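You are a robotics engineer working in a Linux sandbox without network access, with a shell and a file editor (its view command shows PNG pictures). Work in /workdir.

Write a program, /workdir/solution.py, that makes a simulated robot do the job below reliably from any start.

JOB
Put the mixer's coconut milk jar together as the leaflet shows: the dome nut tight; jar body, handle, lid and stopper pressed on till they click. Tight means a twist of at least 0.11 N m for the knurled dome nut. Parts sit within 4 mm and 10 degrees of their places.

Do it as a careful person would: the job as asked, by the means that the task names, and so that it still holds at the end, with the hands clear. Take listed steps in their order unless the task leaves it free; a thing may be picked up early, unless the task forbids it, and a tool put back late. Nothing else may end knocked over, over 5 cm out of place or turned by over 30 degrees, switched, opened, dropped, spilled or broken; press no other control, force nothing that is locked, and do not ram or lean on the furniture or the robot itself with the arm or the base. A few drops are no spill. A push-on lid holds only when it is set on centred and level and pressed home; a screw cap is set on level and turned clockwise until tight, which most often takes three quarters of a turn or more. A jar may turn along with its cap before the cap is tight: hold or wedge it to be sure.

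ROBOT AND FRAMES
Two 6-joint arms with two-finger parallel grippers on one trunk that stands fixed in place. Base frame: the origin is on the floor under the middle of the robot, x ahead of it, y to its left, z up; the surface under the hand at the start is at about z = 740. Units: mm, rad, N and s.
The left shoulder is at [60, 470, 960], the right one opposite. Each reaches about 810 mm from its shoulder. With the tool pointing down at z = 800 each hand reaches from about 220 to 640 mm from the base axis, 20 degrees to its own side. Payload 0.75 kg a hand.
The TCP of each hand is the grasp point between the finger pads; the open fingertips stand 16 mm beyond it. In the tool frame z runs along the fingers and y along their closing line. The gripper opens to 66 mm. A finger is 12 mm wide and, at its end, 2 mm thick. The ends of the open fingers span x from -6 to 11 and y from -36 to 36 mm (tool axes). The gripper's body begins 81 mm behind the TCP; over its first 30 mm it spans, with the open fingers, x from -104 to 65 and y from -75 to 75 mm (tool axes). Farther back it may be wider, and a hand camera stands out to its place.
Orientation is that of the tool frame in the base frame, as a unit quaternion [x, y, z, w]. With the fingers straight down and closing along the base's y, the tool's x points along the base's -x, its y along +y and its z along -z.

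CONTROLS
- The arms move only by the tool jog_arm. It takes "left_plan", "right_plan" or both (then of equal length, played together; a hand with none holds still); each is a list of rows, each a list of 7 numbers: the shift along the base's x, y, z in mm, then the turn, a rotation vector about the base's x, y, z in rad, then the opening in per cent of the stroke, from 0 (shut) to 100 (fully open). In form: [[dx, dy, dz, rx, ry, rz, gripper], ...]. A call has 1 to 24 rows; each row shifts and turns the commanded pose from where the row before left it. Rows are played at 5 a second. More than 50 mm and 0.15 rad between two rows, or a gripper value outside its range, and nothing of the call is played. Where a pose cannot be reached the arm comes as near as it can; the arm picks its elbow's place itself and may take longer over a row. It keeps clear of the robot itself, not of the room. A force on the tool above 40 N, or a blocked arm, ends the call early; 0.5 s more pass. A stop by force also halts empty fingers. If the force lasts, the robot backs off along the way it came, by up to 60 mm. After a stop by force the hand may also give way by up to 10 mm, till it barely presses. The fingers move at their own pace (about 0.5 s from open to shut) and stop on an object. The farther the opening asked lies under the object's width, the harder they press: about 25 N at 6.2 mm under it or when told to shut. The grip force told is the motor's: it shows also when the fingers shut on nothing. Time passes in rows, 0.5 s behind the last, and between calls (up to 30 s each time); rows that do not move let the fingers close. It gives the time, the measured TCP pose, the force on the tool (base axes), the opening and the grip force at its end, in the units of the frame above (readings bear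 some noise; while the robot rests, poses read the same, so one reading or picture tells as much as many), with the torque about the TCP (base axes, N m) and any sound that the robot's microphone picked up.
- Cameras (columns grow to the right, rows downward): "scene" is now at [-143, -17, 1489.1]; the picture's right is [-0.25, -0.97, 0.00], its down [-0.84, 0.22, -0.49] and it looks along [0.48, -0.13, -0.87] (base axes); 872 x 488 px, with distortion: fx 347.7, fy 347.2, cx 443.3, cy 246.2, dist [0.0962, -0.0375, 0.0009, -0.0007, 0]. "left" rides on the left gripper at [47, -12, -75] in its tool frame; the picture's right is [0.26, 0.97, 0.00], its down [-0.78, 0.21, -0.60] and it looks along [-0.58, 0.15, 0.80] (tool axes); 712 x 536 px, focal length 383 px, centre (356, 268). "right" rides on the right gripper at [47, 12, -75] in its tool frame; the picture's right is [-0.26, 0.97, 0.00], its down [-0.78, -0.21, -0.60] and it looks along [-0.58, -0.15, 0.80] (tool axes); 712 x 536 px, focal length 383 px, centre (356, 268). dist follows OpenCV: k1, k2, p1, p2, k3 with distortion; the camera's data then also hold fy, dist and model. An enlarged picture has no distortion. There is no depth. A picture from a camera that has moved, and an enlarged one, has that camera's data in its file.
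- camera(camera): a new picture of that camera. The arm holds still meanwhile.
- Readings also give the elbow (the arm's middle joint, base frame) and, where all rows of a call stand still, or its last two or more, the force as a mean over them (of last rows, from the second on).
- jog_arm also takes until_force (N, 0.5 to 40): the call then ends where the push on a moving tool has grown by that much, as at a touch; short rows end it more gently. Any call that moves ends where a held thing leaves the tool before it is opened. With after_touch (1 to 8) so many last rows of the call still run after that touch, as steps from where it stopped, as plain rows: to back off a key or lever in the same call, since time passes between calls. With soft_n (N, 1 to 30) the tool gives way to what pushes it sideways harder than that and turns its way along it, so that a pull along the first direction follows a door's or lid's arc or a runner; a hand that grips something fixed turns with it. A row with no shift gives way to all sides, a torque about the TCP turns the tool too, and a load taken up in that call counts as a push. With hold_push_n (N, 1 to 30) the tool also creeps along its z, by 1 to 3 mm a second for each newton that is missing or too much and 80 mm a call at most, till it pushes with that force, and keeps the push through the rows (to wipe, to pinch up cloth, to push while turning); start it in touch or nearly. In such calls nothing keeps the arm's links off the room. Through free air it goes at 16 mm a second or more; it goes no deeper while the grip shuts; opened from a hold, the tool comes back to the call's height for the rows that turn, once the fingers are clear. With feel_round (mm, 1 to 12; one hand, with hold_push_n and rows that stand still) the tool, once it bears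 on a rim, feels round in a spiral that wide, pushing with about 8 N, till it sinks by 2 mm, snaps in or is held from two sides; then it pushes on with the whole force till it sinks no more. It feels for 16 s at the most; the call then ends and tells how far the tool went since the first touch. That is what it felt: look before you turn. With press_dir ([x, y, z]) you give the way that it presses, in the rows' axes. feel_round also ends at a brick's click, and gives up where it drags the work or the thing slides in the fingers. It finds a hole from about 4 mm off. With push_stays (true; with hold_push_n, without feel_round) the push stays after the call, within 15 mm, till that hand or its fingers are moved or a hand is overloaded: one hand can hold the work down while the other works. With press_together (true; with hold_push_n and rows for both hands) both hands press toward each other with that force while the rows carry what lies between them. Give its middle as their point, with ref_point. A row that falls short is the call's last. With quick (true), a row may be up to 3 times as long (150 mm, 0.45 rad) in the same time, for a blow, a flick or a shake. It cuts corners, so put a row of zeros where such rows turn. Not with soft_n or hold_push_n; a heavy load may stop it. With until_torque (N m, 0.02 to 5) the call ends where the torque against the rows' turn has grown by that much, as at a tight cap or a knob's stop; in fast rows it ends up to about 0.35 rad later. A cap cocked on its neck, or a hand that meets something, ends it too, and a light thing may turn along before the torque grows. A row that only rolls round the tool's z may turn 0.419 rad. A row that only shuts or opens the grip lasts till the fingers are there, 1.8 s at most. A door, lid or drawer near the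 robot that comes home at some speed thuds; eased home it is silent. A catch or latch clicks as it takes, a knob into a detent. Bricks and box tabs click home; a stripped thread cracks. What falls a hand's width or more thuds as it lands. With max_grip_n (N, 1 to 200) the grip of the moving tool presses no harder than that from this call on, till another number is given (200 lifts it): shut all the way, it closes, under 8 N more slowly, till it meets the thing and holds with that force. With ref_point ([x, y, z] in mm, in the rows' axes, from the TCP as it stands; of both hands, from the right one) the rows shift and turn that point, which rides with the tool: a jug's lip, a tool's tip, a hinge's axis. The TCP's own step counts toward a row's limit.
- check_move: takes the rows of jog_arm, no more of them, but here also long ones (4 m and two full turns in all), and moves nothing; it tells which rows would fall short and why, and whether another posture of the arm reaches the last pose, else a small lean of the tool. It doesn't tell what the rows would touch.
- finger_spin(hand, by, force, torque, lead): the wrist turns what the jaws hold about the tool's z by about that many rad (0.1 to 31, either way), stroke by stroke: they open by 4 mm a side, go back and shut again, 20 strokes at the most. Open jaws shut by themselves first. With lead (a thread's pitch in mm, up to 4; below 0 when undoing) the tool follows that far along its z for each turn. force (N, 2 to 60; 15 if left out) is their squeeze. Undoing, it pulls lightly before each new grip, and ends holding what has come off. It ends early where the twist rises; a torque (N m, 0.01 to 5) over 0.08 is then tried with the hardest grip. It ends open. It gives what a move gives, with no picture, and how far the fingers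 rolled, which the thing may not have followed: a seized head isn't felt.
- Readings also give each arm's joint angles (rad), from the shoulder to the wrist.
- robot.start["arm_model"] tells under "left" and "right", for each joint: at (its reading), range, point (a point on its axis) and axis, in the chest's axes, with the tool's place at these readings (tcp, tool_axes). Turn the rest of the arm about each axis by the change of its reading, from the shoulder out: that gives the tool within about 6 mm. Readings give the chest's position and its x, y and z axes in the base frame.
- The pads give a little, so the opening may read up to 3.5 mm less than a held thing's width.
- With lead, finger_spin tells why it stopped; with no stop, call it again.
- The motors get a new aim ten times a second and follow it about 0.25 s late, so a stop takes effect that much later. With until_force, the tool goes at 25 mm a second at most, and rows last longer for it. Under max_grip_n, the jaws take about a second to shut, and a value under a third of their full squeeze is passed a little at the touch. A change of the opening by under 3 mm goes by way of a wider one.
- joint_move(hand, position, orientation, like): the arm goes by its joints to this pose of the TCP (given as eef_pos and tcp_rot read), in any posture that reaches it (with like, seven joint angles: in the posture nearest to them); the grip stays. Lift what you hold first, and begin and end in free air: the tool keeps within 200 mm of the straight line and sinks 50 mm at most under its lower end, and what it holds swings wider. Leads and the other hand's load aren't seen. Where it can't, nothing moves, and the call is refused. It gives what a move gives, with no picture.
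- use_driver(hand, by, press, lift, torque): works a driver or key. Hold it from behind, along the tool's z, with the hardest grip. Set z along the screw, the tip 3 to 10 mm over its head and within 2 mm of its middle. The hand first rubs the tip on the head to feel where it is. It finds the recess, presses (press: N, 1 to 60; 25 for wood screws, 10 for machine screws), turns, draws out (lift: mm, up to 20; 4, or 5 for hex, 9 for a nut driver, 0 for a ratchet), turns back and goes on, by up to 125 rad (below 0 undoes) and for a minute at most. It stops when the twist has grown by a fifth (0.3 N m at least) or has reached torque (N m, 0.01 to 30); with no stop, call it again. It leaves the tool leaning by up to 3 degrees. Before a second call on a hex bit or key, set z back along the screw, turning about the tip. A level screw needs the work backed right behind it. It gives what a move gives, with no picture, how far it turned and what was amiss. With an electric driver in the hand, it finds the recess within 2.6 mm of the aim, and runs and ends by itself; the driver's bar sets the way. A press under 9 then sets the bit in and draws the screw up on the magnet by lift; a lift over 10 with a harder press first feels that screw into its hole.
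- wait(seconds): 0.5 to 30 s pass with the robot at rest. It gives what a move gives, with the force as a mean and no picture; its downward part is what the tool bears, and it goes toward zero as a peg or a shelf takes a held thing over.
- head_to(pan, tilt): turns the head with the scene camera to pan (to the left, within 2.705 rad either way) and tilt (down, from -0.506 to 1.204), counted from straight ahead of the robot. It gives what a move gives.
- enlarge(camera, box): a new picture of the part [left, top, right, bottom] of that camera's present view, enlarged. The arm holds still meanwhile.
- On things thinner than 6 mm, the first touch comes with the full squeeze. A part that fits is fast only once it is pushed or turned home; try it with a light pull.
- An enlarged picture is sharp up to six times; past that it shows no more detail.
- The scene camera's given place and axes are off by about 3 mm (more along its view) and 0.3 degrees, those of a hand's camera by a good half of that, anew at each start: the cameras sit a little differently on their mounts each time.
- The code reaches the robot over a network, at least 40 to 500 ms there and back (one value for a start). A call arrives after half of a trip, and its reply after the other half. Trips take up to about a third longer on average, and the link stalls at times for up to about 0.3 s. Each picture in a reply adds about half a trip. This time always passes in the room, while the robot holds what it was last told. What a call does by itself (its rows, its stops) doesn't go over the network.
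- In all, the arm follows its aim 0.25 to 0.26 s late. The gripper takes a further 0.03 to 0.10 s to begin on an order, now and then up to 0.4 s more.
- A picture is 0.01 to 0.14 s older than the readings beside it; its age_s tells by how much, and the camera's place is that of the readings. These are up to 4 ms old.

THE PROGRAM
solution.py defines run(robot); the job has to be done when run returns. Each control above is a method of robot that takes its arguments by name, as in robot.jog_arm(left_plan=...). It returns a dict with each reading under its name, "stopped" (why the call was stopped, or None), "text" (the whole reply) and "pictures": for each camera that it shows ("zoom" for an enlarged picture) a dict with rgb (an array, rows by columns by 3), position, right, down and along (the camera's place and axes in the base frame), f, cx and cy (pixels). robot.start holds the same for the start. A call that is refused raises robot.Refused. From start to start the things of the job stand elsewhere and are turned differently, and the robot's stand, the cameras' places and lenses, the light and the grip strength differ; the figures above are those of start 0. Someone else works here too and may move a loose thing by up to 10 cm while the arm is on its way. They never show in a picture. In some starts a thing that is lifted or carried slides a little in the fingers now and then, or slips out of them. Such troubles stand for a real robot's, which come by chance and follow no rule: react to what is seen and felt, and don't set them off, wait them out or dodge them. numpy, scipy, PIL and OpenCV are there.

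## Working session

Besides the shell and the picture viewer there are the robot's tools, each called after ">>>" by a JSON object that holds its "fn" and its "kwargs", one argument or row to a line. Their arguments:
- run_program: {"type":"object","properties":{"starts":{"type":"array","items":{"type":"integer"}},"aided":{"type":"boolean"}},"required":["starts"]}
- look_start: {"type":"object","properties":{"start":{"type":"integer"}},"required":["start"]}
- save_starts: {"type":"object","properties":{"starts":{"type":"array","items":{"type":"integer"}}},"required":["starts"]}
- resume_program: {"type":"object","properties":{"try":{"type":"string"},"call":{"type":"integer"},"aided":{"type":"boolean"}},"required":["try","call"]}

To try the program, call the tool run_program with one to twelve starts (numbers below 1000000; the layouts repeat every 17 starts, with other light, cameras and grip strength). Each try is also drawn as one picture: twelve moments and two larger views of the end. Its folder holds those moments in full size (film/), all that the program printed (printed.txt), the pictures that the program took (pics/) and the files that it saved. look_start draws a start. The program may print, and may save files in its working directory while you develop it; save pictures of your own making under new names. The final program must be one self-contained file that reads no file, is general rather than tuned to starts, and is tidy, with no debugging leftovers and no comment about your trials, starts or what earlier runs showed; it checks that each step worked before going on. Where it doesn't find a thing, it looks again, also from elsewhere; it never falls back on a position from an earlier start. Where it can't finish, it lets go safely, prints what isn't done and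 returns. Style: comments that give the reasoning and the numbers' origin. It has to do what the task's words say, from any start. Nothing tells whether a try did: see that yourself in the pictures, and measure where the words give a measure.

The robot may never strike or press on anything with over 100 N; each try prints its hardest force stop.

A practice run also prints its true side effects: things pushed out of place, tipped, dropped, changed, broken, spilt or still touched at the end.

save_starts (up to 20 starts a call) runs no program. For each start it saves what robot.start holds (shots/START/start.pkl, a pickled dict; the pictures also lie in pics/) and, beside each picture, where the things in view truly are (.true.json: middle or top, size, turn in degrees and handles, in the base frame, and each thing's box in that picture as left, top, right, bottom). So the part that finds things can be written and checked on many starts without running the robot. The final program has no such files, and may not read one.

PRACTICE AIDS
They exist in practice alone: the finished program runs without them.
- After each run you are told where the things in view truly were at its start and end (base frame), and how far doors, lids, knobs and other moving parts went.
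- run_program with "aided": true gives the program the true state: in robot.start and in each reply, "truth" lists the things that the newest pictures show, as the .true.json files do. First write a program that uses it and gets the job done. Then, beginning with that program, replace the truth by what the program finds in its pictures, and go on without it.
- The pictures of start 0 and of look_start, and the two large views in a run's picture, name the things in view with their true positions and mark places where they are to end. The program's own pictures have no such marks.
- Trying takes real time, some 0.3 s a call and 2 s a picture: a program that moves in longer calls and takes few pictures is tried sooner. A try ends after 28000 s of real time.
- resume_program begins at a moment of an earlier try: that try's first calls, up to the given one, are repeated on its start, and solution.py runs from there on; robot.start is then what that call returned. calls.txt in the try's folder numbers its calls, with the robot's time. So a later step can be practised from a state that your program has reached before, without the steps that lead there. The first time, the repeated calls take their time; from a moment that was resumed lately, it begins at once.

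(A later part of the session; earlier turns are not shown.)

```bash
cd /workdir/dev; cat s30_kin.py s40_vision.py
```

```text
# ---------------------------------------------------------------------------
# Arm kinematics. Link lengths are those that reproduce the TCP readings from
# the joint readings; the left arm mirrors the right one in joints 1, 4 and 6.
# ---------------------------------------------------------------------------
SIDE = {"right": 1, "left": -1}
UPPER_ARM, ELBOW_SET, FOREARM, HAND = 300.0, 59.55, 300.0, 199.8
JOINT_LOW = np.array([-3.054, -1.815, 0.035, -3.054, -1.832, -3.054])
JOINT_HIGH = np.array([3.054, 1.221, 3.106, 3.054, 2.199, 3.054])


def shoulder(side):
    return np.array([60.0, -470.0 * side, 960.0])


def chain(side, q):
    """The tool's pose, and each joint's axis and a point on it."""
    R, p, axes, points = np.eye(3), shoulder(side), [], []
    links = ((0, 0, 0), (ELBOW_SET, 0, UPPER_ARM), (0, 0, FOREARM), (0, 0, 0), (0, 0, 0), (0, 0, HAND))
    for angle, axis, link in zip(q, (side * EZ, EY, EY, side * EZ, EY, side * EZ), links):
        axes.append(R @ axis)
        points.append(p)
        R = R @ rot(axis * angle)
        p = p + R @ link
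    return pose(p, R), np.array(axes), np.array(points)


def forward(side, q):
    return chain(side, q)[0]


def jacobian(side, q, point=None):
    """Shift (of the TCP, or of a point that rides with it) and turn for each joint's turn."""
    T, axes, points = chain(side, q)
    return np.vstack([np.cross(axes, (T[:3, 3] if point is None else point) - points).T, axes.T])


def inverse(side, T):
    """Joint angles for one tool pose or many, elbow up and wrist bent down; nan beyond the arm's length."""
    x, y, z = np.moveaxis(T[..., :3, 3] - HAND * T[..., :3, 2] - shoulder(side), -1, 0)
    upper, set_angle = np.hypot(UPPER_ARM, ELBOW_SET), np.arctan2(ELBOW_SET, UPPER_ARM)
    with np.errstate(invalid="ignore"):
        bend = np.arccos((x * x + y * y + z * z - upper ** 2 - FOREARM ** 2) / (2 * upper * FOREARM))
    lean = np.arctan2(np.hypot(x, y), z) - np.arctan2(FOREARM * np.sin(bend), upper + FOREARM * np.cos(bend))
    waist = np.arctan2(y, x)
    R = turns(EY, -lean - bend) @ turns(EZ, -waist) @ T[..., :3, :3]
    return np.stack([side * waist, lean - set_angle, bend + set_angle, side * np.arctan2(R[..., 1, 2], R[..., 0, 2]),
                     np.arccos(np.clip(R[..., 2, 2], -1, 1)), side * np.arctan2(R[..., 2, 1], -R[..., 2, 0])], axis=-1)


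def awkwardness(q):
    """How ill a posture suits fine work; inf if it leaves no room to correct a few degrees in any joint."""
    with np.errstate(invalid="ignore"):
        possible = np.all((q > [-2.4, -1.2, 0.6, -1.9, 0.35, -2.85]) & (q < [2.4, 1.12, 2.7, 1.9, 2.08, 2.85]), axis=-1)
    stretch, straight_wrist = np.maximum(1.0 - q[..., 2], 0) / 0.3, np.maximum(0.8 - q[..., 4], 0) / 0.4
    return np.where(possible, stretch ** 2 + straight_wrist ** 2 + 0.02 * q[..., 5] ** 2, np.inf)


def raised(side, q, rise):
    """The posture with the hand so much higher, and drawn in towards the shoulder where the arm is too short."""
    T = shifted(forward(side, q), EZ * rise)
    wrist = T[:3, 3] - HAND * T[:3, 2] - shoulder(side)
    reach = np.sqrt(max(590.0 ** 2 - wrist[2] ** 2, 200.0 ** 2))
    high = inverse(side, shifted(T, -unit(wrist * [1, 1, 0]) * max(norm(wrist[:2]) - reach, 0)))
    return q if rise <= 0 else np.clip(high, JOINT_LOW + 0.05, JOINT_HIGH - 0.05)


def facing(side, q, target):
    """The posture with the wrist where it is and the fingers pointing at a target, which the camera then sees."""
    T = forward(side, q)
    wrist = T[:3, 3] - HAND * T[:3, 2]
    R = turn_between(T[:3, 2] - 0.03 * T[:3, 0], target - wrist) @ T[:3, :3]
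    aimed = inverse(side, pose(wrist + HAND * R[:, 2], R))
    aimed[5] = q[5] + wrap(aimed[5] - q[5])
    return np.clip(aimed, JOINT_LOW + 0.05, JOINT_HIGH - 0.05)
# ---------------------------------------------------------------------------
# Vision: the models' edges are projected into a picture, matched with the
# colour steps found there, and the poses are solved for by least squares.
# ---------------------------------------------------------------------------
# Pictures are held as (weighted log brightness, log red/green, log blue/green):
# a colour step then looks the same in any light, and shadows count for little.
BRIGHTNESS_WEIGHT = 0.4
# One row for each material: its colour less the table's, and how far that varies.
COLOURS, COLOUR_SPREADS = np.array([
    [[0, 0, 0], [0.45, 0.05, 0.05]], [[0, 0.385, -0.225], [0.45, 0.05, 0.06]],
    [[-0.4, -0.12, 0.68], [0.6, 0.14, 0.25]], [[-0.5, 1.0, -0.11], [0.6, 0.25, 0.2]],
    [[0.35, 0.16, 0.12], [0.3, 0.06, 0.1]], [[-0.95, 0.22, 0.11], [0.3, 0.1, 0.1]],
    [[-0.6, 0.5, -0.7], [0.5, 0.12, 0.22]], [[-0.65, 0.52, -0.27], [0.35, 0.1, 0.12]],
    [[-0.2, 0.24, 0.0], [0.5, 0.14, 0.16]], [[-1.0, 0.18, 0.12], [0.4, 0.1, 0.1]],
]).swapaxes(0, 1) * [BRIGHTNESS_WEIGHT, 1, 1]


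def colour_features(rgb):
    log = np.log(rgb.astype(np.float32) + 10)
    return np.dstack([BRIGHTNESS_WEIGHT * log.mean(axis=2), log[..., 0] - log[..., 1], log[..., 2] - log[..., 1]])


class Thing:
    """Something with a pose: in the base frame, or in the frame of the camera it rides with."""

    def __init__(self, name, solids, at=None, rides_with=None):
        self.name, self.solids, self.pose, self.rides_with = name, solids, at, rides_with

    def world(self):
        return self.pose if self.rides_with is None else self.rides_with.world() @ self.pose

    def carriers(self):
        """The thing itself, what it rides with, and so on."""
        return [self] + ([] if self.rides_with is None else self.rides_with.carriers())

    def ride_with(self, carrier):
        self.pose = self.world() if carrier is None else inv(carrier.world()) @ self.world()
        self.rides_with = carrier


class Picture:
    """A pinhole picture; camera is the Thing whose pose is the viewpoint."""

    def __init__(self, data, camera):
        self.camera, self.rgb = camera, data["rgb"]
        self.f, self.centre = data["f"], np.array([data["cx"], data["cy"]]) - 0.5
        self.size = np.array(self.rgb.shape[1::-1])
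        self.features = colour_features(self.rgb)
        self.blurred = {}

    def project(self, in_camera):
        return self.f * in_camera[..., :2] / in_camera[..., 2:] + self.centre

    def pixel_of(self, points):
        return self.project(apply(inv(self.camera.pose), points))

    def point_at(self, pixel, z):
        """Where the ray through a pixel meets the level z."""
        ray = self.camera.pose[:3, :3] @ np.r_[(np.asarray(pixel) - self.centre) / self.f, 1]
        return self.camera.pose[:3, 3] + ray * (z - self.camera.pose[2, 3]) / ray[2]

    def sample(self, pixels, blur):
        if blur not in self.blurred:
            self.blurred[blur] = cv2.GaussianBlur(self.features, (0, 0), blur)
        grid = pixels.astype(np.float32)
        return cv2.remap(self.blurred[blur], grid[..., 0], grid[..., 1], cv2.INTER_LINEAR,
                         borderMode=cv2.BORDER_REPLICATE)


def camera_pose(data):
    U, _, Vt = np.linalg.svd(np.c_[data["right"], data["down"], data["along"]])
    return pose(data["position"], U @ Vt)


class Edges:
    """The edge points of some things that one picture should show, given all that may hide them."""

    def __init__(self, picture, things, scene, spacing=7.0):
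        self.picture, self.things = picture, things
        to_camera = inv(picture.camera.pose)
        solids = [(thing, solid, T) for thing in dict.fromkeys(list(things) + list(scene))
                  for T in [to_camera @ thing.world()] for solid in thing.solids if self._in_view(solid, T)]
        parts = [(np.zeros((0, 3)),) * 4 + (np.zeros(0, int),) * 2]
        for index, (thing, solid, T) in enumerate(solids):
            if thing in things:
                step = spacing * max(norm(apply(T, solid.centre)), 60) / picture.f
                points, tangents, outward = solid.edges(inv(T)[:3, 3], step)
                outward = np.full_like(points, np.nan) if outward is None else outward @ T[:3, :3].T
                parts.append((points, apply(T, points), tangents @ T[:3, :3].T, outward,
                              np.full(len(points), index), np.full(len(points), things.index(thing))))
        local, X, tangent, outward, index, owner = (np.concatenate(column) for column in zip(*parts))
        pixels = picture.project(X)
        keep = (X[:, 2] > 20) & np.all((pixels > 4) & (pixels < picture.size - 5), axis=1)
        local, X, tangent, outward, index, owner = (a[keep] for a in (local, X, tangent, outward, index, owner))
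        across = unit(np.cross(tangent, X))
        visible, materials = self._sides(solids, X, across, outward, index)
        self.local, self.owner, self.materials = local[visible], owner[visible], materials[visible]
        self.normal = unit(picture.project(X + 0.01 * across) - picture.project(X))[visible]
        # Steel mirrors its surroundings, and a crease has one material on both
        # sides: there any step will do. Elsewhere it must be the right step.
        self.crease = self.materials[:, 0] == self.materials[:, 1]
        vivid = np.isin(self.materials, (BLUE, RED, FINGER)).any(axis=1)
        self.any_step = self.crease | ((self.materials == STEEL).any(axis=1) & ~vivid)
        self.expected = unit(COLOURS[self.materials[:, 1]] - COLOURS[self.materials[:, 0]])
        self.weight = np.where(self.crease, 0.25, np.where(self.any_step, 0.6, 1.0))

    def _in_view(self, solid, T):
        c = apply(T, solid.centre)
        low, high = -self.picture.centre / self.picture.f, (self.picture.size - self.picture.centre) / self.picture.f
        return (np.all(c[:2] - low * c[2] > -solid.radius * np.hypot(1, low))
                and np.all(high * c[2] - c[:2] > -solid.radius * np.hypot(1, high)))

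    @staticmethod
    def _sides(solids, X, across, outward, index):
        """Cast a ray just either side of each point: is it in sight, and between which materials?"""
        count, distance = len(X), np.tile(np.linalg.norm(X, axis=1), 2)
        offset = np.vstack([-across, across])
        rays = unit(np.vstack([X, X]) + 0.35 * offset)
        own, convex = np.tile(index, 2), np.tile(~np.isnan(outward[:, 0]), 2)
        inside = convex & (np.sum(offset * np.nan_to_num(np.vstack([outward, outward])), axis=1) <= 0)
        nearest, met = np.where(inside, distance, np.inf), np.where(inside, own, -1)
        for k, (_, solid, T) in enumerate(solids):
            c = apply(T, solid.centre)
            near = np.flatnonzero((c @ c - (rays @ c) ** 2 < solid.radius ** 2) & ~(convex & (own == k)))
            if len(near):
                t = solid.hit(inv(T)[:3, 3], rays[near] @ T[:3, :3])
                closer = t < nearest[near]
                nearest[near[closer]], met[near[closer]] = t[closer], k
        ahead = (distance - nearest).reshape(2, count)
        mine = (met == own).reshape(2, count)
        visible = (np.all((ahead < 1.5) | (mine & (ahead < 12)), axis=0) & np.any(ahead < 1.5, axis=0)
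                   & np.any(mine & (ahead > -12), axis=0))
        material = np.array([solid.material for _, solid, _ in solids] + [GREEN])
        return visible, material[met].reshape(2, count).T

    def in_camera(self):
        X = np.zeros_like(self.local)
        to_camera = inv(self.picture.camera.pose)
        for k, thing in enumerate(self.things):
            X[self.owner == k] = apply(to_camera @ thing.world(), self.local[self.owner == k])
        return X

    def strength(self, pixels, blur):
        """How well the colour step at pixels (one row for each edge point) fits that edge."""
        gap = 1.2 * blur * self.normal[:, None]
        step = self.picture.sample(pixels + gap, blur) - self.picture.sample(pixels - gap, blur)
        size = np.linalg.norm(step, axis=2)
        agreeing = np.maximum(np.einsum("nmk,nk->nm", step, self.expected), 0)
        return np.where(self.any_step[:, None], 0.7 * size, agreeing)

    def search(self, reach, blur):
        """For each point the best step within reach pixels along its normal: its pixel and a weight."""
        pixels = self.picture.project(self.in_camera())
        stride = max(0.5, blur / 2)
        offsets = np.arange(-np.ceil(reach / stride) - 1, np.ceil(reach / stride) + 2) * stride
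        strength = self.strength(pixels[:, None] + offsets[None, :, None] * self.normal[:, None], blur)
        middle = strength[:, 1:-1]
        peak = (middle >= strength[:, :-2]) & (middle > strength[:, 2:])
        merit = peak * np.sqrt(middle) * np.exp(-0.5 * (offsets[1:-1] / (0.8 * reach)) ** 2)
        rows, best = np.arange(len(pixels)), merit.argmax(axis=1) + 1
        a, b, c = (strength[rows, best + k] for k in (-1, 0, 1))
        offset = offsets[best] + stride * np.clip(0.5 * (a - c) / np.minimum(a - 2 * b + c, -1e-9), -1, 1)
        # Steps under 0.03 are grain; from 0.12 on they are plain edges.
        found = np.clip((b - 0.03) / 0.09, 0, 1) * (merit.max(axis=1) > 0)
        return pixels + offset[:, None] * self.normal, found


def fit(pictures, things, scene, priors, reaches=(12, 7, 4, 2.5)):
    """Adjust the poses named in priors till the things' edges match the pictures.

    priors maps a Thing (a camera, too) to (its expected pose, the covariance of
    a step from there). reaches are the search widths in pixels, round by round.
    Returns the share of each thing's edge points that found their edge and
    their number, and the covariance left in each adjusted pose.
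    """
    free = list(priors)
    slot = {thing: slice(6 * k, 6 * k + 6) for k, thing in enumerate(free)}
    stiffness = {thing: np.linalg.inv(priors[thing][1]) for thing in free}
    H = np.eye(6 * len(free))
    for number, reach in enumerate(reaches):
        if number == 0 or reaches[number - 1] > 5:
            edge_sets = [e for e in (Edges(p, things, scene) for p in pictures) if len(e.local)]
        matches = [e.search(reach, float(np.clip(np.round(reach / 5), 1, 4))) for e in edge_sets]
        for scale in (reach / 2, reach / 3, reach / 4):
            H, g = np.zeros_like(H), np.zeros(len(H))
            for thing in free:
                H[slot[thing], slot[thing]] = stiffness[thing]
                g[slot[thing]] = stiffness[thing] @ step_between(thing.pose, priors[thing][0])
            for edges, (target, found) in zip(edge_sets, matches):
                J, miss = _edge_equations(edges, target, slot, len(H))
                # Neighbouring points err alike, so each counts as if 3 px uncertain.
                weight = edges.weight * found / (1 + (miss / scale) ** 2) ** 2 / max(3.0, reach / 2) ** 2
                H += J.T @ (J * weight[:, None])
                g += J.T @ (weight * miss)
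            step = np.linalg.solve(H, g)
            for thing in free:
                thing.pose = moved(thing.pose, step[slot[thing]])
    covariance = np.linalg.inv(H)
    return agreement(edge_sets, things), {thing: covariance[slot[thing], slot[thing]] for thing in free}


def _edge_equations(edges, target, slot, size):
    """Each point's miss along its normal, and how the free poses' steps would move it."""
    picture, camera = edges.picture, edges.picture.camera
    X = edges.in_camera()
    miss = np.sum((target - picture.project(X)) * edges.normal, axis=1)
    slope = picture.f / X[:, 2:] * np.c_[edges.normal, -np.sum(edges.normal * X[:, :2], axis=1) / X[:, 2]]
    slope, X = slope @ camera.pose[:3, :3].T, apply(camera.pose, X)
    J = np.zeros((len(X), size))

    def add(rows, thing, sign):
        if thing in slot:
            axes = np.eye(3) if thing.rides_with is None else thing.rides_with.world()[:3, :3]
            turning = np.cross(X[rows] - thing.world()[:3, 3], slope[rows])
            J[rows, slot[thing]] += sign * np.c_[slope[rows] @ axes, turning @ axes]

    for k, thing in enumerate(edges.things):
        rows = edges.owner == k
        for carrier in thing.carriers():
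            add(rows, carrier, 1)
        add(rows, camera, -1)
    return J, miss


def agreement(edge_sets, things):
    """For each thing: the weighted share of its edge points that lie on a fitting edge, and their count."""
    good, total = np.zeros(len(things)), np.zeros(len(things))
    for edges in (e for e in edge_sets if len(e.local)):
        target, found = edges.search(3.0, 1.0)
        X = edges.in_camera()
        miss = np.linalg.norm(target - edges.picture.project(X), axis=1)
        good += np.bincount(edges.owner, edges.weight * found * (miss < 2.5), len(things))
        total += np.bincount(edges.owner, edges.weight, len(things))
    return {thing: (good[k] / max(total[k], 1e-9), total[k]) for k, thing in enumerate(things)}


def best_shift(picture, things, scene, reach):
    """The shift in the picture, up to reach pixels, that lays the things' edges best on it, and its merit."""
    edges = Edges(picture, things, scene, spacing=10.0)
    if len(edges.local) < 8:
        return np.zeros(2), 0.0
    pixels, shift = picture.project(edges.in_camera()), np.zeros(2)
    stride = max(reach / 14, 2.0)
    for count, stride in ((int(reach / stride), stride), (3, stride / 3)):
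        line = np.arange(-count, count + 1) * stride
        shifts = shift + np.stack(np.meshgrid(line, line), axis=-1).reshape(-1, 2)
        strength = edges.strength(pixels[:, None] + shifts, float(np.clip(np.round(stride * 0.7), 1, 6)))
        merit = edges.weight @ (strength / (strength + 0.12)) / edges.weight.sum()
        shift = shifts[merit.argmax()]
    return shift, float(merit.max())
```

```bash
cd /workdir/dev; cat s42_parts.py s45_scene.py
```

```text
# ---------------------------------------------------------------------------
# The parts, each in its own frame: z up as it sits in the jar, origin in the
# middle of its underside. All sizes were measured in the cameras' pictures.
# ---------------------------------------------------------------------------
def beater(arms):
    """A hub with a square hole, and wire loops that point at the hole's sides."""
    hub = ring(STEEL, 3.8, 9.25, 0, 8)
    hub.crease[[0, 3]] = False
    loop = [(8.2, -3.1)] + [(24.1 + 4.2 * np.cos(a), 4.2 * np.sin(a)) for a in np.linspace(-90, 90, 5) * DEG] + [(8.2, 3.1)]
    wires = []
    for k in range(arms):
        corners = np.c_[loop, np.full(len(loop), 4.0)] @ rot(EZ * 2 * np.pi * k / arms).T
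        wires += [wire(STEEL, a, b, 1.5) for a, b in zip(corners, corners[1:])]
    return [hub] + wires


def peg(at, radius):
    return Lathe(BROWN, [(0, 12), (8.3, 12), (8.3, 19), (radius, 19), (radius, 27), (0, 27)], at)


PEGS = {"bush": (-75, -100), "spacer": (-75, -35), "four-armed beater": (55, -100), "two-armed beater": (55, -20)}
BOARD_TOP, PEG_SHOULDER = 12.0, 19.0
SHAPES = {
    "foot": [Lathe(BLUE, [(0, 0), (51.8, 0), (54.7, 30), (54.7, 46), (48.7, 46), (47.2, 44.5), (47.2, 30), (0, 30)]),
             ring(STEEL, 0, 37, 30, 30.8), ring(STEEL, 0, 10.6, 30.8, 33.5),
             box(STEEL, (-3.4, 3.4), (-3.4, 3.4), (33.5, 66.3)),
             Lathe(STEEL, [(0, 66.3), (2.9, 66.3), (2.9, 77), (1.9, 78), (0, 78)])]
    + [box(BLUE, (48, 66), (-7.7, 7.7), (12.6, 29.3), 2, k * np.pi / 2) for k in range(4)],
    "bush": [Lathe(BLACK, [(6.3, 0), (12, 0), (12.5, 0.5), (12.5, 8.5), (12, 9), (6.3, 9), (5.8, 8.5), (5.8, 0.5)])],
    "four-armed beater": beater(4),
    "spacer": [ring(BRASS, 5.4, 9.35, 0, 8)],
    "two-armed beater": beater(2),
    "nut": [Lathe(STEEL, [(0, 12), (3.5, 12), (3.5, 0), (11.6, 0), (12.3, 1.5), (12.3, 14), (11, 18), (6, 19.6), (0, 20)])],
    "gasket": [ring(RED, 39.2, 46.2, 0, 8)],
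    "sleeve": [ring(WHITE, 34, 37.2, 88.4, 98), ring(STEEL, 35.5, 36.5, 8, 88.4), ring(STEEL, 34, 37.2, 0, 8)],
    "body": [Lathe(STEEL, [(43.4, 0), (44.6, 0), (58.4, 105), (57.2, 105)]),
             box(BLUE, (56, 65), (-10.7, 10.7), (66.1, 85.7), 0.5), box(BLUE, (75.8, 79.3), (-10.7, 10.7), (66.1, 85.7), 0.5),
             box(BLUE, (60, 79.3), (-10.7, -7.3), (66.1, 85.7), 0.5), box(BLUE, (60, 79.3), (7.3, 10.7), (66.1, 85.7), 0.5)],
    "handle": [box(BLUE, (35.5, 51.2), (-10.9, 10.9), (3.8, 86), 3.5), box(WHITE, (33.5, 52), (-10.7, 10.7), (0, 5.8), 2),
               box(BLUE, (-0.4, 50.2), (-10.3, 10.3), (71.6, 86), 3.5), box(BLUE, (1.3, 10.9), (-7, 7), (55, 73.6), 0.8)],
    "lid": [Lathe(WHITE, [(13.3, 0), (55, 0), (55, 8.7), (61, 8.7), (61, 11.8), (18.8, 12.8), (13.3, 12.8)]),
            ring(BLUE, 13.3, 18.8, 12.8, 30)],
    "stopper": [Lathe(WHITE, [(0, 0), (11, 0), (13, 2.5), (13, 10.4), (19, 10.4), (19, 14), (17, 16.2), (9.8, 16.2),
                              (9.8, 30.5), (8.3, 32), (0, 32)])],
    "small board": [box(WOOD, (-120, 120), (-150, 150), (0, BOARD_TOP), 2.7)]
    + [peg(at, 2.8 if "beater" in name else 4) for name, at in PEGS.items()],
    "large board": [box(WOOD, (-135, 135), (-150, 150), (0, BOARD_TOP), 2.7),
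                    box(BROWN, (44.6, 70.6), (-97.9, -72.9), (BOARD_TOP, 96), 0.5)],
    "leaflet": [Hull(WHITE, [(x, y + d, z) for x in (-210, 210) for y, z in ((0, 0), (122, 265)) for d in (0, 1)])],
}
FURNITURE = ("large board", "small board", "leaflet")
# The turn about z after which a part looks the same; the others are round.
PERIODS = {"foot": np.pi / 2, "four-armed beater": np.pi / 2, "two-armed beater": np.pi,
           "body": 2 * np.pi, "handle": 2 * np.pi, **dict.fromkeys(FURNITURE, 2 * np.pi)}
REVERSIBLE = ("bush", "four-armed beater", "spacer", "two-armed beater", "gasket")
# Besides upright, a part can rest on these faces of its hull: the direction in it that then points up.
RESTS = {"bush": [EX], "spacer": [EX], "nut": [EX, -EZ], "sleeve": [EX, -EZ], "body": [(0, 1, -0.13), -EZ],
         "lid": [-EZ, (0.4, 0, -0.92)], "stopper": [(0.86, 0, -0.51), (0.79, 0, 0.61), -EZ],
         "handle": [EY, -EY, (0.86, 0, 0.51), -EX, -EZ]}
# Those of its rests on which a part is steady enough to be set down for a new grip.
SET_DOWN = {"nut": [EZ, EX], "stopper": [EZ, (0.87, 0, -0.49)], "handle": [EY, -EY, (0.86, 0, 0.51)],
            "bush": [EZ], "sleeve": [EZ, EX]}


def finger(side):
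    """One finger in the tool frame, shut: a wedge-shaped blade and the boss it hangs from."""
    blade = [(x, y, 16.7) for x in (8.6, -1.7) for y in (0, 0.5)]
    blade += [(-28.6, 7.3, -60), (22, 4.7, -45), (-20, 28, -60), (20.5, 28.7, -45)]
    boss = [(19.3 + 11.7 * np.cos(a), y, -55 + 11.7 * np.sin(a)) for a in np.arange(0, 121, 30) * DEG for y in (7, 25)]
    boss += [(x, y, -75) for x in (31, -5) for y in (9, 25)]
    return [Hull(FINGER, np.array(corners) * [1, side, 1]) for corners in (blade, boss)]


FINGERS = {side: finger(side) for side in (1, -1)}


class Part(Thing):
    """A thing on the table, with a cloud of surface points and the covariance of its pose."""

    def __init__(self, name):
        super().__init__(name, SHAPES[name])
        surfaces = [solid.surface(8 if solid.radius > 100 else 3) for solid in self.solids]
        self.points, self.normals = (np.vstack(column) for column in zip(*surfaces))
        self.materials = np.concatenate([np.full(len(p), s.material) for s, (p, _) in zip(self.solids, surfaces)])
        self.middle = (self.points.min(axis=0) + self.points.max(axis=0)) / 2
        self.radius = float(np.linalg.norm(self.points - self.middle, axis=1).max())
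        self.period = PERIODS.get(name, 0)
        self.ups = [EZ] + [unit(up) for up in RESTS.get(name, [])]
        self.spread = None
        # With fewer of its edges agreeing than this it is not there. The nut's knurl mirrors the ground.
        self.least_share = 0.25 if name == "nut" else 0.35

    def centre(self):
        return apply(self.world(), self.middle)

    def cloud(self):
        return apply(self.world(), self.points)


# ---------------------------------------------------------------------------
# The scene: what lies where. A thing is searched for in two stages: its
# surface is laid over the picture's colours at many poses, and the best few of
# those are fitted to the edges, which decide.
# ---------------------------------------------------------------------------
class Colours:
    """For each material and pixel of a picture: how much the pixel speaks for (+1) or against (-1) it."""

    def __init__(self, picture):
        self.picture, self.shrink = picture, max(1, round(picture.f / 700))
        features = cv2.resize(picture.features, None, fx=1 / self.shrink, fy=1 / self.shrink, interpolation=cv2.INTER_AREA)
        features = cv2.GaussianBlur(features, (0, 0), 0.8)
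        # The table's green sets the white balance; nothing else is short of both red and blue.
        greenish = (features[..., 1] < -0.07) & (features[..., 2] < 0.02) & (features[..., 1] + features[..., 2] < -0.22)
        features = features - (np.median(features[greenish], axis=0) if greenish.sum() > 100 else [1.9, -0.2, -0.13])
        self.like = np.array([np.exp(-0.5 * np.sum(((features - c) / s) ** 2, axis=2)) for c, s in zip(COLOURS, COLOUR_SPREADS)])
        green = cv2.morphologyEx((self.like[GREEN] > 0.3).astype(np.uint8), cv2.MORPH_OPEN, np.ones((7, 7)))
        self.table = np.zeros_like(green)
        if green.any():
            cv2.fillConvexPoly(self.table, cv2.convexHull(cv2.findNonZero(green)), 1)
        self.board, self.explained = np.zeros_like(green), np.zeros_like(green)

    def pixels(self, points):
        """Row and column of each point, and whether it falls in the picture."""
        pixels = np.round((self.picture.pixel_of(points) + 0.5) / self.shrink - 0.5).astype(np.int32)
        kept = np.clip(pixels, 0, np.array(self.table.shape[::-1]) - 1)
        return kept[..., 1], kept[..., 0], np.all(kept == pixels, axis=-1)

    def explain(self, thing):
        """A thing has been found: its pixels are no evidence for another."""
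        for solid in thing.solids:
            points = apply(thing.world(), solid.surface(4 if solid.radius < 100 else 8)[0])
            if apply(inv(self.picture.camera.pose), points)[:, 2].min() < 30:
                continue
            rows, columns, _ = self.pixels(points)
            if thing.name == "gasket":
                cv2.polylines(self.explained, list(np.c_[columns, rows][:, None].repeat(2, axis=1)), False, 1, 3)
            else:
                cv2.fillConvexPoly(self.board if solid.material == WOOD else self.explained,
                                   cv2.convexHull(np.c_[columns, rows]), 1)

    def weigh(self):
        ground = np.where(self.board > 0, self.like[WOOD], self.like[GREEN])
        gains = (self.like - ground - 0.03) / (self.like + ground + 0.03)
        # Steel may mirror the ground, and other things lie on the boards.
        gains[STEEL] = np.maximum(gains[STEEL], np.where(ground < 0.05, 0.3, -0.15) - self.like[[BLUE, RED]].sum(axis=0))
        gains[WOOD] = np.maximum(gains[WOOD], 0.3 - 3 * ground).clip(-1)
        self.gains = np.where((self.explained > 0) | (self.table == 0), -0.05, gains).astype(np.float32)
        self.clutter = (self.like[[GREEN, WOOD]].max(axis=0) < 0.05) & (self.explained == 0)


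# Large and plain things come first: what they explain cannot mislead the search for the others.
SEARCH_ORDER = ("leaflet", "large board", "small board", "foot", "lid", "gasket", "body", "sleeve", "handle", *PEGS, "stopper", "nut")


class Scene:
    def __init__(self):
        self.parts = {name: Part(name) for name in SHAPES}
        self.boards = [self.parts["large board"], self.parts["small board"]]

    def __getitem__(self, name):
        return self.parts[name]

    def known(self):
        return [part for part in self.parts.values() if all(carrier.pose is not None for carrier in part.carriers())]

    def group(self, part):
        """A part and those that have been put on it."""
        return [part] + [other for other in self.parts.values() if other.rides_with is part]

    def ground(self, points, margin=0.0):
        """The height of the table, or of a board (grown by margin), under each point."""
        level = np.full(np.shape(points)[:-1], TABLE_Z)
        for board in self.boards:
            if board.pose is not None:
                local = np.abs(apply(inv(board.pose), points)[..., :2])
                level[np.all(local < board.points[:, :2].max(axis=0) + margin, axis=-1)] = TABLE_Z + BOARD_TOP
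        return level

    def rest(self, part, eye):
        """One view tells a thing's distance poorly: slide it along the line of sight till it touches the ground."""
        sight = unit(part.centre() - eye)
        slides = np.arange(-40, 40, 0.25)
        cloud = part.cloud()
        low = cloud[cloud[:, 2] < cloud[:, 2].min() + BOARD_TOP + 1]
        slid = low[::len(low) // 300 + 1] + slides[:, None, None] * sight
        gap = (slid[..., 2] - self.ground(slid, -2)).min(axis=1)
        part.pose = shifted(part.pose, sight * slides[np.argmax(gap < 0.1) if gap.min() < 0.1 else -1])

    def proposals(self, part, colours, up):
        """The poses, best first, at which a thing resting this way up covers pixels of its own colours."""
        picture, eye, gains = colours.picture, colours.picture.camera.pose[:3, 3], colours.gains
        group = self.group(part)
        frames = [np.eye(4)] + [rider.pose for rider in group[1:]]
        points = np.vstack([apply(T, p.points) for T, p in zip(frames, group)])
        normals = np.vstack([p.normals @ T[:3, :3].T for T, p in zip(frames, group)])
        materials = np.concatenate([p.materials for p in group])
        areas = np.linalg.norm(normals, axis=1)
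        picks = np.random.default_rng(0).choice(len(points), 360, p=areas / areas.sum())
        stride = float(np.clip(part.radius / 9, 3, 16))
        spots = np.stack(np.meshgrid(np.arange(180, 800, stride), np.arange(-800, 560, stride), TABLE_Z), axis=-1).reshape(-1, 3)
        spots[:, 2] = TABLE_Z if part.name in FURNITURE else self.ground(spots)
        # Only spots near some pixels of the thing's main colour are worth trying.
        signs = cv2.morphologyEx((gains[np.bincount(materials, areas).argmax()] > 0.4).astype(np.uint8), cv2.MORPH_OPEN, np.ones((3, 3)))
        off_sign = cv2.distanceTransform(1 - signs, cv2.DIST_L2, 3) * colours.shrink / picture.f
        R = turn_between(up, EZ)
        spots[:, 2] += R[2] @ part.middle - (points @ R[2]).min()
        rows, columns, inside = colours.pixels(spots)
        spots = spots[(inside | (part.name == "leaflet")) & (
            off_sign[rows, columns] * np.linalg.norm(spots - eye, axis=1) < part.radius * (0.9 if part.name == "gasket" else 0.4))]
        period, found = max(p.period for p in group) if abs(up[2]) == 1 else 2 * np.pi, []
        # A thing must also end where it should: there is ground all round it, or in front of the leaflet.
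        sideways, circle = unit(np.cross(spots - eye, EZ)), turns(EZ, np.arange(24) * 15 * DEG)[:, :, 0]
        halo = 1.2 * part.radius * (circle[:, :1] * sideways[:, None] + circle[:, 1:2] * unit(np.cross(spots - eye, sideways))[:, None])
        apron = np.array([(x, y, 0) for x in np.linspace(-200, 200, 12) for y in (-12, -30)]) - part.middle
        for yaw in np.arange(0, max(period, 1e-3) * (len(spots) > 0), (6 if part.name in FURNITURE else 15) * DEG):
            R = rot(EZ * yaw) @ turn_between(up, EZ)
            facing = unit(eye - spots) @ (unit(normals[picks]) @ R.T).T
            seen = np.flatnonzero(facing.max(axis=0) > 0.1)
            weights = np.maximum(facing[:, seen[:160]], 0) * len(seen) / len(seen[:160]) / len(picks)
            rows, columns, inside = colours.pixels(spots[:, None] + (points[picks[seen[:160]]] - part.middle) @ R.T)
            merits = np.sum(weights * inside * gains[materials[picks[seen[:160]]], rows, columns], axis=1)
            if part not in self.boards:
                rows, columns, _ = colours.pixels(spots[:, None] + (apron @ R.T if part.name == "leaflet" else halo))
                merits *= (1 - 0.9 * colours.clutter[rows, columns].mean(axis=1)) ** 2
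            for _ in range(4):
                best = merits.argmax()
                found.append((merits[best], pose(spots[best] - R @ part.middle, R)))
                merits[np.linalg.norm(spots - spots[best], axis=1) < 0.5 * part.radius] = -1
        chosen = []
        for merit, T in sorted(found, key=lambda pair: -pair[0]):
            if merit > 0 and len(chosen) < 6 and not any(self._alike(part, T, other) for _, other in chosen):
                chosen.append((merit, T))
        return chosen

    @staticmethod
    def _alike(part, A, B):
        turn = norm(step_between(A, B)[3:]) if part.period else angle_between(A[:3, 2], B[:3, 2])
        return norm(apply(A, part.middle) - apply(B, part.middle)) < 0.5 * part.radius and turn < 35 * DEG

    def refine(self, part, picture, others, reach, resting=True):
        """Fit a thing that is within about reach mm of its pose; tells the share of its edges that agree."""
        eye, group = picture.camera.pose[:3, 3], self.group(part)
        scale = picture.f / norm(part.centre() - eye)
        level = part.name in FURNITURE or not resting
        shift, _ = best_shift(picture, group, others, 1.5 * reach * scale)
        part.pose = shifted(part.pose, picture.point_at(picture.pixel_of(part.centre()) + shift, part.centre()[2]) - part.centre())
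        for widths in ((0.7 * reach, 0.5 * reach), (0.4 * reach, 0.25 * reach, 2 / scale)):
            sight = unit(part.centre() - eye)
            prior = spread((reach, reach, 0.01 if level else reach), (0.01, 0.01, 10) if level else (7, 7, 20))
            if not level:
                prior[:3, :3] -= (reach ** 2 - 2.0 ** 2) * np.outer(sight, sight)
            shares, _ = fit([picture], group, others, {part: (part.pose, prior)}, np.maximum(np.array(widths) * scale, 2.5))
            if not level:
                self.rest(part, eye)
        good, count = np.sum([(share * count, count) for share, count in shares.values()], axis=0)
        return good / (count + 3)

    def find_turn(self, part, picture):
        """Lugs and socket are small beside the round rest: try all turns, judged by their edges alone."""
        marks, rest = (Thing(part.name, [solid for solid in part.solids if isinstance(solid, kind)], part.world())
                       for kind in (Hull, Lathe))
        others, results = [other for other in self.known() if other is not part] + [rest], []
        for yaw in np.arange(0, part.period, 3 * DEG):
            marks.pose = part.world() @ pose(R=rot(EZ * yaw))
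            share, count = agreement([Edges(picture, [marks], others, 4.0)], [marks])[marks]
            results.append(((share - 0.4) * count, yaw))
        merit, yaw = max(results)
        part.pose = part.pose @ pose(R=rot(EZ * yaw))
        return merit

    def search(self, part, colours):
        """Find a thing anywhere in the picture. Its pose is None if it is not to be seen."""
        colours.weigh()
        others, lists = self.known(), [self.proposals(part, colours, up) for up in part.ups]
        if part in self.boards:
            lists[0] += [(merit, T @ pose(R=rot(EZ * np.pi))) for merit, T in lists[0][:2]]
        top, results = max([merit for found in lists for merit, _ in found], default=1), []
        for found in lists:
            for merit, part.pose in found if found is lists[0] else found[:2]:
                if merit > 0.4 * top:
                    share = self.refine(part, colours.picture, others, np.clip(part.radius / 6, 4, 16))
                    # From afar, some parts look much the same upside down; upright is likelier.
                    results.append((share + 0.3 * merit / top + 0.15 * (part.pose[2, 2] > -0.9), share, part.pose))
        _, share, T = max(results, key=lambda result: result[0], default=(0, 0, None))
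        part.pose = T if share > part.least_share else None
        self.results = results

    def settle(self, part):
        """A thing that lies nearly flat on level ground lies quite flat: that fixes its height and tilt."""
        part.spread = spread((4, 4, 2), (5, 5, 6))
        up = max(part.ups, key=lambda direction: part.pose[2, :3] @ direction)
        cloud = part.cloud()
        ground = self.ground(cloud[cloud[:, 2] < cloud[:, 2].min() + 4])
        if part.name in FURNITURE:
            part.spread = spread((3, 3, 0.1), (0.05, 0.05, 2))
        elif np.abs(up).max() == 1 and part.pose[2, :3] @ up > np.cos(6 * DEG) and np.ptp(ground) == 0:
            R = turn_between(part.pose[:3, :3] @ up, EZ) @ part.pose[:3, :3]
            part.pose = pose(part.centre() - R @ part.middle, R)
            part.pose[2, 3] += ground[0] - part.cloud()[:, 2].min()
            part.spread = spread((3, 3, 0.2), (0.2, 0.2, 6))

    def on_peg(self, part, picture):
        """Is one of the small parts on its peg? Its pose is set accordingly."""
        board = self["small board"]
        if board.pose is not None:
            part.pose = board.pose @ pose([*PEGS[part.name], PEG_SHOULDER])
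            part.spread = spread((2, 2, 0.2), (0.5, 0.5, 6))
            # The peg itself must not pass for the part, so the colour has to fit, too.
            if self.refine(part, picture, self.known(), 2.0, resting=False) > part.least_share:
                return True
        part.pose = None
        return False

    def survey(self, picture):
        """Check all loose things against a picture of the table, and search for those that are not where they were."""
        colours = Colours(picture)
        loose = [self[name] for name in SEARCH_ORDER if self[name].rides_with is None]
        for part in loose:
            if part.pose is not None:
                if self.refine(part, picture, self.known(), 7.0, resting=False) > part.least_share + 0.1:
                    for member in self.group(part):
                        colours.explain(member)
                else:
                    part.pose = None
        for part in (part for part in loose if part.pose is None):
            if part.name not in PEGS or not self.on_peg(part, picture):
                self.search(part, colours)
                if part.pose is None:
                    continue
                self.settle(part)
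                if part.name in ("foot", "body"):
                    self.find_turn(part, picture)
            for member in self.group(part):
                colours.explain(member)
```

```bash
cd /workdir/dev; cat s50_arm.py s55_link.py
```

```text
# ---------------------------------------------------------------------------
# An arm: where its hand truly is, and how to get it somewhere despite friction.
# ---------------------------------------------------------------------------
STROKE = 66.0
# The middle of the fingertips, in the tool frame.
PAD = np.array([3.0, 0.0, 16.7])
# Each joint is a spring (N mm/rad) between its command and its link. Gravity
# pulls it past the command, by so many rad for each mm of the hand's lever, and
# it only starts once the command leads by its lost motion, which grows with
# that lever, too. All were fitted to moves between random postures.
STIFFNESS = np.array([43, 265, 227, 10.4, 37, 10.4]) * 1e3
SAG = np.array([0, 40, 28, 90, 70, 0]) * 1e-6
LOST_MOTION, LOST_MOTION_PER_MM = np.array([4, 2, 9, 2.5, 2, 5.5]) * 1e-3, np.array([0, 25, 0, 0, 0, 0]) * 1e-6
# The hand camera's nominal place and axes in the tool frame, from the robot's description.
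MOUNTS = {name: pose((47.2, 12.5 * s, -75), Rotation.from_matrix(
    [[-0.2563 * s, -0.7758, -0.5765], [0.9666, -0.206 * s, -0.1526 * s], [0, -0.5964, 0.8027]]).as_matrix())
    for name, s in SIDE.items()}


class Setback(Exception):
    """A step did not go as planned."""


class Arm:
    # The reading's error has a lasting part, as if each joint were misread, and
    # a passing part that belongs to one posture. Pictures tell about both.
    LASTING = np.diag(np.array([0.015, 0.015, 0.015, 0.045, 0.045, 0.045]) ** 2)
    PASSING = spread(2.0, 0.6)

    def __init__(self, link, name):
        self.link, self.name, self.side = link, name, SIDE[name]
        self.camera, self.mount = Thing(name + " camera", []), MOUNTS[name]
        self.fingers = [Thing("finger", FINGERS[side], rides_with=self.camera) for side in (1, -1)]
        self.error = np.zeros(12)
        self.error_spread = block_diag(self.LASTING, self.PASSING)
        self.command, self.bias = None, np.zeros(6)
        self.opening, self.held, self.q = STROKE, None, None

    def take_readings(self, reply):
        q = np.array(reply[self.name + "_joint angles"])[[0, 1, 3, 4, 5, 6]]
        # The position is told more finely than the joint angles are.
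        q[:3] += np.linalg.lstsq(jacobian(self.side, q)[:3, :3],
                                 reply[self.name + "_eef_pos"] - forward(self.side, q)[:3, 3], rcond=0.02)[0]
        if self.q is not None:
            kept = np.exp(-np.abs(q - self.q).sum() / 3)
            fade = np.diag(np.r_[np.ones(6), np.full(6, kept)])
            self.error = fade @ self.error
            self.error_spread = fade @ self.error_spread @ fade + block_diag(np.zeros((6, 6)), (1 - kept ** 2) * self.PASSING)
        self.q, self.width = q, reply[self.name + "_grip_width"]
        self.force, self.torque = np.array(reply[self.name + "_contact_force"]), np.array(reply[self.name + "_wrist_torque"])
        self.update()

    def update(self):
        self.tool = moved(forward(self.side, self.q + self.error[:6]), self.error[6:])
        self.camera.pose = self.tool @ self.mount
        for side, finger_ in zip((1, -1), self.fingers):
            finger_.pose = inv(self.mount) @ pose(EY * side * self.width / 2)

    def calibrate(self, data):
        """The camera sits a little off its nominal place: the open finger blades in a picture tell by how much."""
        camera = Thing("mount", [], self.mount)
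        blades = [Thing("blade", FINGERS[side][:1], pose(EY * side * self.width / 2)) for side in (1, -1)]
        fit([Picture(data, camera)], blades, blades, {camera: (self.mount, spread(1.5, 0.12))}, (20, 12, 7, 4, 3))
        self.mount = camera.pose
        self.update()

    def camera_prior(self):
        H = self._sensitivity()
        return self.camera.pose, H @ self.error_spread @ H.T + spread(0.2, 0.1)

    def _sensitivity(self):
        return lever(self.tool[:3, :3] @ self.mount[:3, 3]) @ np.c_[jacobian(self.side, self.q), np.eye(6)]

    def learn(self, prior, covariance):
        """Take over the camera pose that a fit from this prior has left, as a Kalman filter would."""
        gain = self.error_spread @ self._sensitivity().T @ np.linalg.inv(prior[1])
        seen = self.camera.pose
        self.error = self.error + gain @ step_between(prior[0], seen)
        self.error_spread = self.error_spread - gain @ (prior[1] - covariance) @ gain.T
        self.error[6:] = step_between(forward(self.side, self.q + self.error[:6]), seen @ inv(self.mount))
        self.update()

    def joints_for(self, tool):
        q = inverse(self.side, moved(tool, -self.error[6:])) - self.error[:6]
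        if not np.all((q > JOINT_LOW) & (q < JOINT_HIGH)):
            raise Setback("the %s arm cannot reach that far" % self.name)
        return q

    def command_for(self, q, way=0.0, push=(0, 0, 0)):
        """The pose to command so that the joints stand at q, on the verge of turning this way, and push so."""
        T, axes, points = chain(self.side, q)
        levers = np.sum(np.cross(T[:3, 3] - 110 * T[:3, 2] - points, -EZ) * axes, axis=1)
        strain = np.sum(np.cross(apply(T, PAD) - points, push) * axes, axis=1) / STIFFNESS
        lead = np.clip(way + strain / 0.002, -1, 1) * (LOST_MOTION + LOST_MOTION_PER_MM * np.abs(levers))
        return forward(self.side, q - SAG * levers + self.bias + lead + strain)

    def anchor(self):
        """Rows only shift the commanded pose, which cannot be read. A joint move sets it to a known one."""
        self.bias = np.zeros(6)
        command = self.command_for(self.q)
        self.link.call("joint_move", hand=self.name, position=command[:3, 3].tolist(), like=np.insert(self.q, 2, 0).tolist(),
                       orientation=Rotation.from_matrix(command[:3, :3]).as_quat().tolist())
        self.command = command

    def play(self, commands, **options):
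        """Lead the commanded pose through these, a row for each or more where the robot's limits ask for it."""
        rows, before = [], self.command
        for command in commands:
            step = step_between(before, command)
            rolling = norm(command[:3, 2] - before[:3, 2]) + norm(step[:3]) < 1e-6
            count = int(max(norm(step[:3]) / 49, norm(step[3:]) / (0.41 if rolling else 0.148))) + 1
            rows += [step / count] * count
            before = command
        for first in range(0, len(rows), 24):
            plan = [row.tolist() + [100 * self.opening / STROKE] for row in rows[first:first + 24]]
            reply = self.link.call("jog_arm", **{self.name + "_plan": plan}, **options)
            along = [self.command]
            for row in rows[first:first + 24]:
                along += [moved(along[-1], row * share) for share in np.linspace(0.1, 1, 10)]
            if reply["stopped"]:
                # The command now lies as far along its way as the tool got.
                here = self.command_for(self.q)
                self.command = min(along, key=lambda T: norm(step_between(here, T) * [1, 1, 1, 200, 200, 200]))
                return False
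            self.command = along[-1]
        return True

    def follow(self, path, free=True, push=(0, 0, 0), **options):
        """Go through these joint angles. Joints that have nowhere to go are held amid their lost motion.

        Half of what a move through free air misses by is made up in the next.
        """
        q, way, commands = self.q, np.zeros(6), []
        for goal in path:
            q, way = goal, np.clip(way + (goal - q) / 0.002, -1, 1)
            commands.append(self.command_for(goal, way, push))
        done = self.play(commands, **options)
        if done and free:
            self.bias += 0.5 * np.clip(q - self.q, -0.015, 0.015) * (np.abs(way) > 0.7)
        return done

    def line(self, goal, pace=40.0, **options):
        """Go straight to a pose, by at most pace mm a row."""
        step = step_between(self.tool, goal)
        count = int(max(norm(step[:3]) / pace, norm(step[3:]) / 0.12)) + 1
        return self.follow([self.joints_for(moved(self.tool, step * (k + 1) / count)) for k in range(count)], **options)

    def nudge(self, point, shift, turn=0.0):
        """Move a point that rides with the tool sideways by a millimetre or two, and roll the tool.

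        The wrist joints alone do it: they have hardly any lost motion.
        """
        J = jacobian(self.side, self.q + self.error[:6], point)
        step = np.linalg.solve(J[[0, 1, 5], 3:], np.r_[shift[:2], turn])
        return self.follow([self.q + np.r_[0, 0, 0, step]])

    def press(self, force, start=0.0):
        """Bear straight down on what the hand touches, by 2 N more each row."""
        forces = np.linspace(start, force, int(abs(force - start) / 2) + 2)[1:]
        return self.play([self.command_for(self.q, push=-EZ * f) for f in forces])

    def roll(self, to, pace=0.4, force=0.0, **options):
        """Turn the last joint alone, to this angle, while bearing down."""
        angles = np.linspace(self.q[5], to, int(abs(to - self.q[5]) / pace) + 2)
        return self.follow([np.r_[self.q[:5], angle] for angle in angles], free=False, push=-EZ * force, **options)

    def grip(self, opening, **options):
        self.opening = opening
        return self.play([self.command_for(self.q)], **options)

    def swing(self, start, end):
        """Joint angles from start to end, one set for each row. All joints turn evenly, so none meets a limit."""
        along = [forward(self.side, start + (end - start) * share) for share in np.linspace(0, 1, 9)]
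        steps = np.array([step_between(a, b) for a, b in zip(along, along[1:])])
        count = int(8 * max(np.linalg.norm(steps[:, :3], axis=1).max() / 42, np.linalg.norm(steps[:, 3:], axis=1).max() / 0.135)) + 1
        if np.abs(end - start).max() < 1e-6:
            return []
        # The first and last rows are half as long, to start and stop gently.
        return [start + (end - start) * min((k + 0.5) / count, 1) for k in range(count + 1)]


class Link:
    """The robot: passes calls on, keeps both arms' readings fresh and fetches pictures."""

    def __init__(self, robot):
        self.robot = robot
        self.arms = [Arm(self, name) for name in SIDE]
        for arm in self.arms:
            arm.take_readings(robot.start)
            arm.calibrate(robot.start["pictures"][arm.name])
        self.lenses = {arm.name: self._lens(robot.start["pictures"][arm.name]) for arm in self.arms}
        self.head = Thing("scene camera", [])
        self.reply = robot.start
        for arm in self.arms:
            arm.anchor()

    @staticmethod
    def _lens(data):
        return {"f": data["f"], "centre": np.array([data["cx"], data["cy"]]), "dist": data.get("dist", (0, 0)),
                "size": np.array(data["rgb"].shape[1::-1])}

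    def call(self, control, **arguments):
        reply = getattr(self.robot, control)(**arguments)
        if "left_eef_pos" in reply:
            self.reply = reply
            for arm in self.arms:
                arm.take_readings(reply)
        return reply

    def turn_head(self, pan, tilt):
        self.call("head_to", pan=pan, tilt=tilt)
        data = self.call("camera", camera="scene")["pictures"]["scene"]
        self.lenses["scene"], self.head.pose = self._lens(data), camera_pose(data)

    def _pixels(self, name, camera, points):
        lens, X = self.lenses[name], apply(inv(camera.pose), points)
        flat = X[:, :2] / np.maximum(X[:, 2:], 10)
        r2 = np.minimum(np.sum(flat ** 2, axis=1, keepdims=True), 1.5)
        pixels = lens["f"] * flat * (1 + lens["dist"][0] * r2 + lens["dist"][1] * r2 ** 2) + lens["centre"]
        return np.clip(pixels, 0, lens["size"])

    def _enlarged(self, name, middle, zoom):
        size = self.lenses[name]["size"]
        half = size / (2 * np.clip(zoom, 1, 6))
        middle = np.clip(middle, half, size - half)
        corners = [int(round(v)) for v in np.r_[middle - half, middle + half]]
        return self.call("enlarge", camera=name, box=corners)["pictures"]["zoom"]

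    def picture(self, arm):
        return Picture(self.call("camera", camera=arm.name)["pictures"][arm.name], arm.camera)

    def close_up(self, arm, points):
        """An enlarged picture that just shows the points: from an arm's camera, or else from the head."""
        name, camera = ("scene", self.head) if arm is None else (arm.name, arm.camera)
        pixels = self._pixels(name, camera, points)
        low, high = pixels.min(axis=0), pixels.max(axis=0)
        return Picture(self._enlarged(name, (low + high) / 2, (self.lenses[name]["size"] / (high - low + 1)).min()), camera)

    def mosaic(self, points, grid):
        """One large picture of the points from the head, pieced together from a grid of enlarged ones."""
        pixels = self._pixels("scene", self.head, points)
        low, cell = pixels.min(axis=0), np.ptp(pixels, axis=0) / grid
        zoom = (self.lenses["scene"]["size"] / (1.08 * cell)).min()
        tiles = [self._enlarged("scene", low + cell * (np.array(index) + 0.5), zoom) for index in np.ndindex(*grid)]
        return Picture(stitched(tiles), self.head)


def stitched(tiles):
    """Enlarged pictures share one viewpoint and have no distortion, so they differ by scale and shift only."""
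    f = min(tile["f"] for tile in tiles)
    corners = [(np.array([(0, 0), tile["rgb"].shape[1::-1]]) - [tile["cx"], tile["cy"]]) * f / tile["f"] for tile in tiles]
    centre = -np.min(corners, axis=(0, 1))
    width, height = (np.max(corners, axis=(0, 1)) + centre).astype(int)
    rgb = np.zeros((height, width, 3), np.uint8)
    for tile, (corner, _) in zip(tiles, corners):
        scale = f / tile["f"]
        warp = np.c_[np.eye(2) * scale, corner + centre + 0.5 * (scale - 1)]
        layer = cv2.warpAffine(tile["rgb"], warp, (width, height), flags=cv2.INTER_CUBIC, borderMode=cv2.BORDER_REPLICATE)
        covered = cv2.warpAffine(np.ones(tile["rgb"].shape[:2], np.uint8), warp, (width, height), flags=cv2.INTER_NEAREST)
        rgb[covered > 0] = layer[covered > 0]
    return {"rgb": rgb, "f": f, "cx": centre[0], "cy": centre[1]}
```

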